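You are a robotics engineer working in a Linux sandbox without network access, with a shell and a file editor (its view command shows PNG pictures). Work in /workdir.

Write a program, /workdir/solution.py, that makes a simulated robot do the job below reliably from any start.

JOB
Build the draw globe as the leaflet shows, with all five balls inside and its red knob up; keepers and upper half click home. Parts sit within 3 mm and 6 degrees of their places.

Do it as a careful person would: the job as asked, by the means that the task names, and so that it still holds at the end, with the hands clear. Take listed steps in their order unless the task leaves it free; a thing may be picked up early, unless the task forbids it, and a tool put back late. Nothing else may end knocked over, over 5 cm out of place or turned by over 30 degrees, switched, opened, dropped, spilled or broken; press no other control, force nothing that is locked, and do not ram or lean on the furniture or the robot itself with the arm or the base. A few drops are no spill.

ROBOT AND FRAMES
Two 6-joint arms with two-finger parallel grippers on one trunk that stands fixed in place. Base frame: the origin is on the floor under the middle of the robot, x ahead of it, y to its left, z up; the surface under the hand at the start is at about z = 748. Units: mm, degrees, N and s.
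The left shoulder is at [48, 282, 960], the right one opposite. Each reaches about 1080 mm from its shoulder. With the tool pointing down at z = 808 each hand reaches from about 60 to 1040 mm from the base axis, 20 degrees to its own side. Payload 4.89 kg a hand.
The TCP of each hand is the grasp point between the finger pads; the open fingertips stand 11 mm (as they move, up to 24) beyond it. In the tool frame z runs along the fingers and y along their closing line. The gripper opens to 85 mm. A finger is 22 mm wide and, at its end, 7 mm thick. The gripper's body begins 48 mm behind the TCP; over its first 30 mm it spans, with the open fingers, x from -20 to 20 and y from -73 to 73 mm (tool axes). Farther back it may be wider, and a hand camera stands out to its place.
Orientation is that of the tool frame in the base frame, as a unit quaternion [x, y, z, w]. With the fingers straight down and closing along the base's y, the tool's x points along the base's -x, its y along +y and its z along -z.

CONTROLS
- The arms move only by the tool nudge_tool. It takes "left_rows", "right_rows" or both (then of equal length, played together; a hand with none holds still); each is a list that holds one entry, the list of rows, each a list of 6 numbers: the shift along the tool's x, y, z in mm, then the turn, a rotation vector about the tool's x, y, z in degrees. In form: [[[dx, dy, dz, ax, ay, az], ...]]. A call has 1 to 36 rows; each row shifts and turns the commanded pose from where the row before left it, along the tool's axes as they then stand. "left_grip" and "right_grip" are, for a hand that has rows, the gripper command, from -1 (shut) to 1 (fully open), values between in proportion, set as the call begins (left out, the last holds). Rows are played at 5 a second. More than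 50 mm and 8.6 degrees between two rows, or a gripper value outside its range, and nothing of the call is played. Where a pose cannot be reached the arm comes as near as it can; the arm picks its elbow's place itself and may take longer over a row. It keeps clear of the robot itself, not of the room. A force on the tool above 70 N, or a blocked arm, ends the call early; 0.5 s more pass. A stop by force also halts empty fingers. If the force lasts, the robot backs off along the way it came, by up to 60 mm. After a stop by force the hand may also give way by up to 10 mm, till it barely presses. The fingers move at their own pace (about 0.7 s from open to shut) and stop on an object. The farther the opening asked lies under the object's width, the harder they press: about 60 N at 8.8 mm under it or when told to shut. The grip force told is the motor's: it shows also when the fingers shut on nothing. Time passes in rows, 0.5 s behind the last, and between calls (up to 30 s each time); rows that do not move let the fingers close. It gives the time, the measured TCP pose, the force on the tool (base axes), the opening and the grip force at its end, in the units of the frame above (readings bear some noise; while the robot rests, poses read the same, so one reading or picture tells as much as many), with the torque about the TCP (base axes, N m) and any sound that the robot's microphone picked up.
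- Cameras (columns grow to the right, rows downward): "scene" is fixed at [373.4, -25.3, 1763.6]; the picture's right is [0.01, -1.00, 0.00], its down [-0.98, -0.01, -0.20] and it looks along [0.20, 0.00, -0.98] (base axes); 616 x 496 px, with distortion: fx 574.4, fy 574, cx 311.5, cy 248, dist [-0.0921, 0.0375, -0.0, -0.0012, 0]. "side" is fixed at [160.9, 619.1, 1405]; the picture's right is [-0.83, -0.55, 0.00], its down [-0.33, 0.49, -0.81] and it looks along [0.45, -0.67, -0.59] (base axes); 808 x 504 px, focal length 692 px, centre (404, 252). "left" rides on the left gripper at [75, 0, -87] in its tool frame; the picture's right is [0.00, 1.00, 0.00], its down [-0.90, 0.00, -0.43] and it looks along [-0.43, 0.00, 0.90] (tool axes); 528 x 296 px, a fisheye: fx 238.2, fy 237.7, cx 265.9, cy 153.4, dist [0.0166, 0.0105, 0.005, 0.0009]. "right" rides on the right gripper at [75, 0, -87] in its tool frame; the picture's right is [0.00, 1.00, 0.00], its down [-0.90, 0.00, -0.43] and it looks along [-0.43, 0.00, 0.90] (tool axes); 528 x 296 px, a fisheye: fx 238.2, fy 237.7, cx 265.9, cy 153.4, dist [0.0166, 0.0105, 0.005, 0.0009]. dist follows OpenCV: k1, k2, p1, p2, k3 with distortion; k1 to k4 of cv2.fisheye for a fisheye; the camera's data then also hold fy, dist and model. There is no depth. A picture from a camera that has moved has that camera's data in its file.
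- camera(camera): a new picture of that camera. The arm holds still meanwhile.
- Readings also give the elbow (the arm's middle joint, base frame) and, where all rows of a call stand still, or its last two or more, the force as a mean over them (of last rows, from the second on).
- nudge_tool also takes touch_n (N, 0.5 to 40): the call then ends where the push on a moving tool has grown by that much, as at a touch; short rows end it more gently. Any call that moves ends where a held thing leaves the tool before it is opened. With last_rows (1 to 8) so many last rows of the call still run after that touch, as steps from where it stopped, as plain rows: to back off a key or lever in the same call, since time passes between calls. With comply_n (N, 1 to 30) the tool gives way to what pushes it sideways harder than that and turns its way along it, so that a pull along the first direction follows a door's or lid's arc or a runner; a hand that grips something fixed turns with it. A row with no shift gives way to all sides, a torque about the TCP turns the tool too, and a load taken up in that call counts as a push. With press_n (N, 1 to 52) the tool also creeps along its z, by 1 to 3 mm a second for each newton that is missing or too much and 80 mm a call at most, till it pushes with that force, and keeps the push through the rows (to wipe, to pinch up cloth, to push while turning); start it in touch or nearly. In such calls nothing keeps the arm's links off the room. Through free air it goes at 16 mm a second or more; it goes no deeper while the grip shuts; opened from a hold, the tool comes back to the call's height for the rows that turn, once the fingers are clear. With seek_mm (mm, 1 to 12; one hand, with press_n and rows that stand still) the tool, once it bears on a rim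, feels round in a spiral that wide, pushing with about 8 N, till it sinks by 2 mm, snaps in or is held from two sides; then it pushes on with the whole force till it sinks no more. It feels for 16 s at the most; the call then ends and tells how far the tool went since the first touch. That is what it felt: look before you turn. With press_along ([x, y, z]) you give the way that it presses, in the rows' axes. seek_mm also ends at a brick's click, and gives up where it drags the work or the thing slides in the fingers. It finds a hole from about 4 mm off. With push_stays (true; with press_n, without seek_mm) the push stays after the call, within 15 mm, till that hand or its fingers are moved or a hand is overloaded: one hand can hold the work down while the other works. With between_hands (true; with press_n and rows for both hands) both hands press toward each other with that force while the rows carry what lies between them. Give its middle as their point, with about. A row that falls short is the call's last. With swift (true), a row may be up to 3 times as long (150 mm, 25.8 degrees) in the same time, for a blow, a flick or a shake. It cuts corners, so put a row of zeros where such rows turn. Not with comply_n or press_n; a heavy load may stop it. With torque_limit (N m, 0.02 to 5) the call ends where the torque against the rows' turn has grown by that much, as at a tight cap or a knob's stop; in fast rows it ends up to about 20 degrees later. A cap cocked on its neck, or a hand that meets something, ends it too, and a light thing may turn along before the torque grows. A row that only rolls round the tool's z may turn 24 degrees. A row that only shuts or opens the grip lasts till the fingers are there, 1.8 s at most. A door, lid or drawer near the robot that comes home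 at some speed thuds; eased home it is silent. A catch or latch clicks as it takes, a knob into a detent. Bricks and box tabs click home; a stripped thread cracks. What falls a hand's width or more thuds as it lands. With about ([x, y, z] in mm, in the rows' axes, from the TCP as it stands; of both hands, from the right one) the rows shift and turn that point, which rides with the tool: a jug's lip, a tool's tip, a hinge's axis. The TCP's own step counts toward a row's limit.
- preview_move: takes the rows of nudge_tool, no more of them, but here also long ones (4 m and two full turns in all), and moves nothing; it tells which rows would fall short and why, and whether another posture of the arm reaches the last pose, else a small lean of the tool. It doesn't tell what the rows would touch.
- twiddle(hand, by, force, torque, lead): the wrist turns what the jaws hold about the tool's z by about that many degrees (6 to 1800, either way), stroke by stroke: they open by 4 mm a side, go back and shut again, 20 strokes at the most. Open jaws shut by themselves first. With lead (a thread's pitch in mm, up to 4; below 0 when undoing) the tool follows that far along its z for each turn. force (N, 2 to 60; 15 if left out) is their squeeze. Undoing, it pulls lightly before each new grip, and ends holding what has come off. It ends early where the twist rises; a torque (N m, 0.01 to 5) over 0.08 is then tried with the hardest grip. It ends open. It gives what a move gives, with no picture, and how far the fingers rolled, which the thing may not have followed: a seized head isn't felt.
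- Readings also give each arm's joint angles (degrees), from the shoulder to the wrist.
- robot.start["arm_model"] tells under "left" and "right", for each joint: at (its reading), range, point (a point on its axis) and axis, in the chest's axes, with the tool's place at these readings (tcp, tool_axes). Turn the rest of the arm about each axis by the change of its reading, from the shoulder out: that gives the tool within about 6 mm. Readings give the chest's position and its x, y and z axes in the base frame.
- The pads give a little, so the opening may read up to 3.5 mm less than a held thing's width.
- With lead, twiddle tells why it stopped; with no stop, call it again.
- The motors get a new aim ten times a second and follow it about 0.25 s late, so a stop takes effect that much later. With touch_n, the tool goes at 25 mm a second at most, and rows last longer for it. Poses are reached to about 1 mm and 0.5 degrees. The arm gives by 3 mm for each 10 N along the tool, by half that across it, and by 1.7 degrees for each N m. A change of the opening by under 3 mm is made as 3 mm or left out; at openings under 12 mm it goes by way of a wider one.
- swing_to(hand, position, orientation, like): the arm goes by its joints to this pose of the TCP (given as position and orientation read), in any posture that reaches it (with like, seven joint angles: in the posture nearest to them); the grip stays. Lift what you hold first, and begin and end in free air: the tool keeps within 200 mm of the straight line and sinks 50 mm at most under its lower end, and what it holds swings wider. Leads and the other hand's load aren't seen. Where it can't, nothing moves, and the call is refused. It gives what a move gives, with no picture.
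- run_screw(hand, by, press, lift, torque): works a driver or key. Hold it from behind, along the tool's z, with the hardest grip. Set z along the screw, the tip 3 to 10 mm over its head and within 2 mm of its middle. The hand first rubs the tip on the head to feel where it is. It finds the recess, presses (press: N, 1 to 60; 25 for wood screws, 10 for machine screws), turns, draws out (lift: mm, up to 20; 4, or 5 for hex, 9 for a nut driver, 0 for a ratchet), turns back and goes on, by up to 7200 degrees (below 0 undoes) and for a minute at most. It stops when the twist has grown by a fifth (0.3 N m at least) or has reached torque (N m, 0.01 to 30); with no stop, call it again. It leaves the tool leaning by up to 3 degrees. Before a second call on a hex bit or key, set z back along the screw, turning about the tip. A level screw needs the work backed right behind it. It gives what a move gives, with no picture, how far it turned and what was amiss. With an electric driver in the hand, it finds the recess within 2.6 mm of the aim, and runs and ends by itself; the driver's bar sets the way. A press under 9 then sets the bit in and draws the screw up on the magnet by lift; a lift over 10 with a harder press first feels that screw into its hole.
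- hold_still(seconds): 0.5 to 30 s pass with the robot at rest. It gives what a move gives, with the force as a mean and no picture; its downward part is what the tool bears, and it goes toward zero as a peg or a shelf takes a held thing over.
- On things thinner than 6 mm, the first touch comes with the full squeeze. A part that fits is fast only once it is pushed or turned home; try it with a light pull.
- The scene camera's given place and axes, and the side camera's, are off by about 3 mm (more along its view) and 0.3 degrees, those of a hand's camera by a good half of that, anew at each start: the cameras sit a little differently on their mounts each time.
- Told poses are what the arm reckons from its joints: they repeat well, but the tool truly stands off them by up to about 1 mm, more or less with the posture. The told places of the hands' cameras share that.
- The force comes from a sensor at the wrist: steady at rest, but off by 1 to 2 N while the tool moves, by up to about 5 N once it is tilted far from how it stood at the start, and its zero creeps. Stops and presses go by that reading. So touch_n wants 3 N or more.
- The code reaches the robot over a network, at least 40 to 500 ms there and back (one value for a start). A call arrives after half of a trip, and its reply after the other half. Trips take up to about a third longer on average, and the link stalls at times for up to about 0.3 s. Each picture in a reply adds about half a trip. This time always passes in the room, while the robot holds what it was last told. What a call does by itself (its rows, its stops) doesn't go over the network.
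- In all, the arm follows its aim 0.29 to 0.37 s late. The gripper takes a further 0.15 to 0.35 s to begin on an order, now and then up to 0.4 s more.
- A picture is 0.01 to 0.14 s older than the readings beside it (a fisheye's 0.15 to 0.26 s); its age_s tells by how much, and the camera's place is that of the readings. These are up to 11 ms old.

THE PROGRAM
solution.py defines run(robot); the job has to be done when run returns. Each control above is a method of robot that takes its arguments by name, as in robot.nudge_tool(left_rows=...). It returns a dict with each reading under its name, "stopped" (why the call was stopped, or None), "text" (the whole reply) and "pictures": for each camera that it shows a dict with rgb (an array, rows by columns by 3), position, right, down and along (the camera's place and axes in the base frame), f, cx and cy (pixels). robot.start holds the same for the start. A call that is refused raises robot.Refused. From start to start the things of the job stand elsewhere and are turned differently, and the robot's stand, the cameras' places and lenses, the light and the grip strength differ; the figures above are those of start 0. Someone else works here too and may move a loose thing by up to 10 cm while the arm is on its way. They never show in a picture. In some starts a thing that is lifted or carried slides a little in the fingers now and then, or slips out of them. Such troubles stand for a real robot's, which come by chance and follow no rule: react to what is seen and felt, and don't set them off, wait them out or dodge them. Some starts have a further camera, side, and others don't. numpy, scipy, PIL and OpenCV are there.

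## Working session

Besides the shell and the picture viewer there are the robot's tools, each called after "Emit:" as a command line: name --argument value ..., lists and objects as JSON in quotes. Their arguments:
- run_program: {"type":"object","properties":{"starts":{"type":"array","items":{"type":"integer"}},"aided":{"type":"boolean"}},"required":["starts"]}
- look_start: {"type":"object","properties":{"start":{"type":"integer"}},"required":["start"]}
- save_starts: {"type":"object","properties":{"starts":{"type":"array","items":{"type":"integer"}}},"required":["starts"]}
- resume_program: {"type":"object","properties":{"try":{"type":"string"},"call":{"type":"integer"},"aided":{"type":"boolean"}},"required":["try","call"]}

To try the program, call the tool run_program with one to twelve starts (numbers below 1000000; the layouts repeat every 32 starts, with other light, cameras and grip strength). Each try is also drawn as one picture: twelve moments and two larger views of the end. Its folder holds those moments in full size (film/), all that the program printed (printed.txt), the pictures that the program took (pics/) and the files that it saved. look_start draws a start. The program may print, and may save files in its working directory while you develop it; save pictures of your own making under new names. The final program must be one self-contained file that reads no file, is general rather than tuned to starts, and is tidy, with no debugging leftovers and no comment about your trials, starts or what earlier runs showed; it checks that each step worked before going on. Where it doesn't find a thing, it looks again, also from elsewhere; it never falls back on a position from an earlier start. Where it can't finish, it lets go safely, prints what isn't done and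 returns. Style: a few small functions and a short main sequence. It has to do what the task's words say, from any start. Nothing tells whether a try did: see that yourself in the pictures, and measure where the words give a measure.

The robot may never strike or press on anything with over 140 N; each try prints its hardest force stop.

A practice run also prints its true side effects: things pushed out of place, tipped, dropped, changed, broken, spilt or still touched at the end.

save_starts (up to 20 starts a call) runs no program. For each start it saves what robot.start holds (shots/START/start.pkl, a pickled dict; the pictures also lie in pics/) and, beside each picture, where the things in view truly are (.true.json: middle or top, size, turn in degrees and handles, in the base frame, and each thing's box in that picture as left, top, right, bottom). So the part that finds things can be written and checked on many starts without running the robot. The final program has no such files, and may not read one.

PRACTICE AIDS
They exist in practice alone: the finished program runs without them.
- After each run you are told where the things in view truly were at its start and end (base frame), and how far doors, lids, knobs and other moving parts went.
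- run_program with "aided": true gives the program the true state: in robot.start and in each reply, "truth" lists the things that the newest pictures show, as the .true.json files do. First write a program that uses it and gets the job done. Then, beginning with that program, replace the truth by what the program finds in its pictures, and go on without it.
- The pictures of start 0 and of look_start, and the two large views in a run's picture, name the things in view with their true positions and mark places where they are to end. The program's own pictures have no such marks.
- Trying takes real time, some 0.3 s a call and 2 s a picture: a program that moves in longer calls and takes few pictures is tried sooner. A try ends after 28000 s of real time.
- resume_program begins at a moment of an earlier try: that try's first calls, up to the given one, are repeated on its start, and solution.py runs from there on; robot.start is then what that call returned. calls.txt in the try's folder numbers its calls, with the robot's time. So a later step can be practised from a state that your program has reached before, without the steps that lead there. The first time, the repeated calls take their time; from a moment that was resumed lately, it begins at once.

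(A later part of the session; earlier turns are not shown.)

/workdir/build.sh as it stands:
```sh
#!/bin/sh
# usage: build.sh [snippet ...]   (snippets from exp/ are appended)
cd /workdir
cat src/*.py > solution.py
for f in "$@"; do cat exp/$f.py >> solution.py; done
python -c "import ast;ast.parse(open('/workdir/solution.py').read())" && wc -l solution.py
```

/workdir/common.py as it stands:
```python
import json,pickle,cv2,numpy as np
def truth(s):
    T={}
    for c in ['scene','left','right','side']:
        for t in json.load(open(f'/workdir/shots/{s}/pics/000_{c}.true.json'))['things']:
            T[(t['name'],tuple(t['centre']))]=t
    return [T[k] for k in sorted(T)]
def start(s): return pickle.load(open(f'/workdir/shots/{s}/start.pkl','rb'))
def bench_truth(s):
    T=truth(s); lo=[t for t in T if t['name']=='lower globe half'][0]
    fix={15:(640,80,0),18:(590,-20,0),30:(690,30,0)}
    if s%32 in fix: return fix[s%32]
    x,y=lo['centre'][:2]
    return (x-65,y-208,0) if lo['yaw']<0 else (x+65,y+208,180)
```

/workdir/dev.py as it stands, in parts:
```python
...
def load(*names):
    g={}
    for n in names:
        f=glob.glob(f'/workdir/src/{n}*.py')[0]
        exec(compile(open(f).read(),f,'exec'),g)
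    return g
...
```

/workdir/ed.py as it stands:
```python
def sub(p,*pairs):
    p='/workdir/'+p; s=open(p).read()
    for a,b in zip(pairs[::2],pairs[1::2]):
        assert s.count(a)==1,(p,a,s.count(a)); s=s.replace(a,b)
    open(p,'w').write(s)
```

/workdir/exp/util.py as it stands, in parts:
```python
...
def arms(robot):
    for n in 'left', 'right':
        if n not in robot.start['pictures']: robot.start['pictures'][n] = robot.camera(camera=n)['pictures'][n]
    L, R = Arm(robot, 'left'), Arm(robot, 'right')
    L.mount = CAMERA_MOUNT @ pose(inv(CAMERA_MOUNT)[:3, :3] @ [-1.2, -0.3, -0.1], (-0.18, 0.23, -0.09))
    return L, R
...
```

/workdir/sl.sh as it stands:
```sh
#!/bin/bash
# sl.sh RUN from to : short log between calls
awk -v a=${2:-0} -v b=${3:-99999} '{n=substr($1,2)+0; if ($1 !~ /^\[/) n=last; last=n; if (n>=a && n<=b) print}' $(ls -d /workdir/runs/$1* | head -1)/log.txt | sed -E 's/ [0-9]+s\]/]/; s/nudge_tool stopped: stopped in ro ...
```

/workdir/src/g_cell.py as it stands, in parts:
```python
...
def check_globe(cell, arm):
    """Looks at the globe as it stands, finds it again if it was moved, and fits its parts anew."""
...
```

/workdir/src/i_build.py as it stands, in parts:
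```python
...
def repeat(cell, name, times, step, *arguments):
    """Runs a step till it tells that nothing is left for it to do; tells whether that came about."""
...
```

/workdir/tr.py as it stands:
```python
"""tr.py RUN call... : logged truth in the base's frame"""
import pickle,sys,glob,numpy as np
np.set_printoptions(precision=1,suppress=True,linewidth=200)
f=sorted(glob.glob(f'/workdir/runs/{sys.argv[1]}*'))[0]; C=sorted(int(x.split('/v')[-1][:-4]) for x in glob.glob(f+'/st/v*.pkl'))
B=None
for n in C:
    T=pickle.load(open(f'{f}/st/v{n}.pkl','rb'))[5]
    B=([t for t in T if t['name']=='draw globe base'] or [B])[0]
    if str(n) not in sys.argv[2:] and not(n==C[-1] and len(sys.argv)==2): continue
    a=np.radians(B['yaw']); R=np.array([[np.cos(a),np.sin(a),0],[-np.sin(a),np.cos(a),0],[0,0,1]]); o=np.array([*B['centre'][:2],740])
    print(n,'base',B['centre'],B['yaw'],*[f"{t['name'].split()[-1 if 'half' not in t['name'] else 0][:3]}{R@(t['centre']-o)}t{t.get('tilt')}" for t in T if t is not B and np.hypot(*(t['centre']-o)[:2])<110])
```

Emit:
resume_program --try "026_start98" --call 392 --aided true

```text
start 98: the program ran to its end; ended at 1013 s after 27 calls; force stops 0; side effects: none; picture: runs/027_start98/film.png
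truly, at the start (base frame, mm): draw globe base middle [690.0, -20.0, 752.0], turned -90.0 degrees; forked upright middle [601.0, 311.0, 799.0], turned -83.0 degrees; forked upright middle [503.0, -111.0, 799.0], turned -27.0 degrees; lower globe half middle [755.0, 188.0, 779.0], turned -90.0 degrees; number ball middle [547.0, -124.0, 747.0], turned 76.0 degrees; number ball middle [736.0, -330.0, 747.0], turned -144.0 degrees; number ball middle [618.0, 61.0, 747.0], turned -158.0 degrees; number ball middle [572.0, -209.0, 755.0], turned 37.0 degrees; number ball middle [790.0, -315.0, 755.0], turned 155.0 degrees; hand wheel middle [507.0, 71.0, 761.0], turned -127.0 degrees; axle keeper middle [807.0, -10.0, 748.0], turned -76.0 degrees; axle keeper middle [594.0, -87.0, 748.0], turned 12.0 degrees; upper globe half middle [724.0, -230.0, 785.0], turned 96.0 degrees; folded blue t-shirt middle [656.0, 458.0, 791.0], turned -90.0 degrees; folded blue t-shirt middle [658.0, 465.0, 771.0], turned -89.0 degrees; folded blue t-shirt middle [646.0, 459.0, 750.0], turned -91.0 degrees
truly, at the end (base frame, mm): draw globe base middle [689.0, -18.0, 752.0], turned -90.0 degrees; forked upright middle [690.0, 55.0, 805.0], turned -90.0 degrees; forked upright middle [689.0, -91.0, 805.0], turned -90.0 degrees; lower globe half middle [690.0, -16.0, 825.0], turned -90.0 degrees; number ball middle [704.0, -15.0, 813.0], turned -93.0 degrees; number ball middle [694.0, -4.0, 813.0], turned 33.0 degrees; number ball middle [681.0, -30.0, 815.0], turned 106.0 degrees; number ball middle [696.0, -28.0, 813.0], turned -156.0 degrees; number ball middle [686.0, -16.0, 813.0], turned -33.0 degrees; hand wheel middle [689.0, -108.0, 850.0], turned 89.0 degrees; axle keeper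 middle [690.0, 55.0, 867.0], turned 89.0 degrees; axle keeper middle [689.0, -91.0, 867.0], turned -90.0 degrees; upper globe half middle [689.0, -16.0, 888.0], turned 119.0 degrees; thumb nut middle [560.0, -505.0, 756.0], turned -90.0 degrees; folded blue t-shirt middle [656.0, 458.0, 791.0], turned -90.0 degrees; bridge bar middle [560.0, -675.0, 754.0], turned -90.0 degrees
The draw globe is built.
```

```bash
cd /workdir && python - <<'E'
import pickle
v=pickle.load(open('runs/026_start98/st/v419.pkl','rb')); pickle.dump(v[3],open('runs/026_start98/st/419.pkl','wb'))
print([(n,f) for n,w,f in v[3]['parts']])
E
cat > exp/tu.py <<'E'

def build(cell):
    check_globe(cell, cell.arms[1])
    repeat(cell, 'truing up', 3, true_up)
E
./build.sh log tu; echo "026_start98 419" > resume.txt; tail -3 runs/026_start98/calls.txt
```

```text
[('base', True), ('lower half', True), ('upright', True), ('upright', True), ('hand wheel', True), ('keeper', True), ('keeper', True), ('ball', True), ('ball', True), ('ball', True), ('ball', True), ('upper half', True), ('ball', True)]
1829 solution.py
418 1004.0 s nudge_tool
419 1004.1 s camera
420 1015.3 s nudge_tool
```

Emit:
resume_program --try "026_start98" --call 419 --aided true

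```text
start 98: the program ran to its end; ended at 1139 s after 50 calls; force stops 0; side effects: none; picture: runs/028_start98/film.png
truly, at the start (base frame, mm): draw globe base middle [690.0, -20.0, 752.0], turned -90.0 degrees; forked upright middle [601.0, 311.0, 799.0], turned -83.0 degrees; forked upright middle [503.0, -111.0, 799.0], turned -27.0 degrees; lower globe half middle [755.0, 188.0, 779.0], turned -90.0 degrees; number ball middle [547.0, -124.0, 747.0], turned 76.0 degrees; number ball middle [736.0, -330.0, 747.0], turned -144.0 degrees; number ball middle [618.0, 61.0, 747.0], turned -158.0 degrees; number ball middle [572.0, -209.0, 755.0], turned 37.0 degrees; number ball middle [790.0, -315.0, 755.0], turned 155.0 degrees; hand wheel middle [507.0, 71.0, 761.0], turned -127.0 degrees; axle keeper middle [807.0, -10.0, 748.0], turned -76.0 degrees; axle keeper middle [594.0, -87.0, 748.0], turned 12.0 degrees; upper globe half middle [724.0, -230.0, 785.0], turned 96.0 degrees; folded blue t-shirt middle [656.0, 458.0, 791.0], turned -90.0 degrees; folded blue t-shirt middle [658.0, 465.0, 771.0], turned -89.0 degrees; folded blue t-shirt middle [646.0, 459.0, 750.0], turned -91.0 degrees
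truly, at the end (base frame, mm): draw globe base middle [689.0, -18.0, 752.0], turned -90.0 degrees; forked upright middle [690.0, 55.0, 805.0], turned -90.0 degrees; forked upright middle [689.0, -91.0, 805.0], turned -90.0 degrees; lower globe half middle [689.0, -18.0, 825.0], turned -90.0 degrees; number ball middle [702.0, -17.0, 813.0], turned -101.0 degrees; number ball middle [693.0, -5.0, 813.0], turned 34.0 degrees; number ball middle [680.0, -32.0, 815.0], turned 107.0 degrees; number ball middle [695.0, -30.0, 813.0], turned -157.0 degrees; number ball middle [684.0, -18.0, 813.0], turned -33.0 degrees; hand wheel middle [689.0, -110.0, 850.0], turned 90.0 degrees; axle keeper middle [690.0, 55.0, 867.0], turned 89.0 degrees; axle keeper middle [689.0, -91.0, 867.0], turned -90.0 degrees; upper globe half middle [690.0, -18.0, 888.0], turned 88.0 degrees; thumb nut middle [560.0, -505.0, 756.0], turned -90.0 degrees; folded blue t-shirt middle [656.0, 458.0, 791.0], turned -90.0 degrees; bridge bar middle [560.0, -675.0, 754.0], turned -90.0 degrees
The draw globe is built.
```

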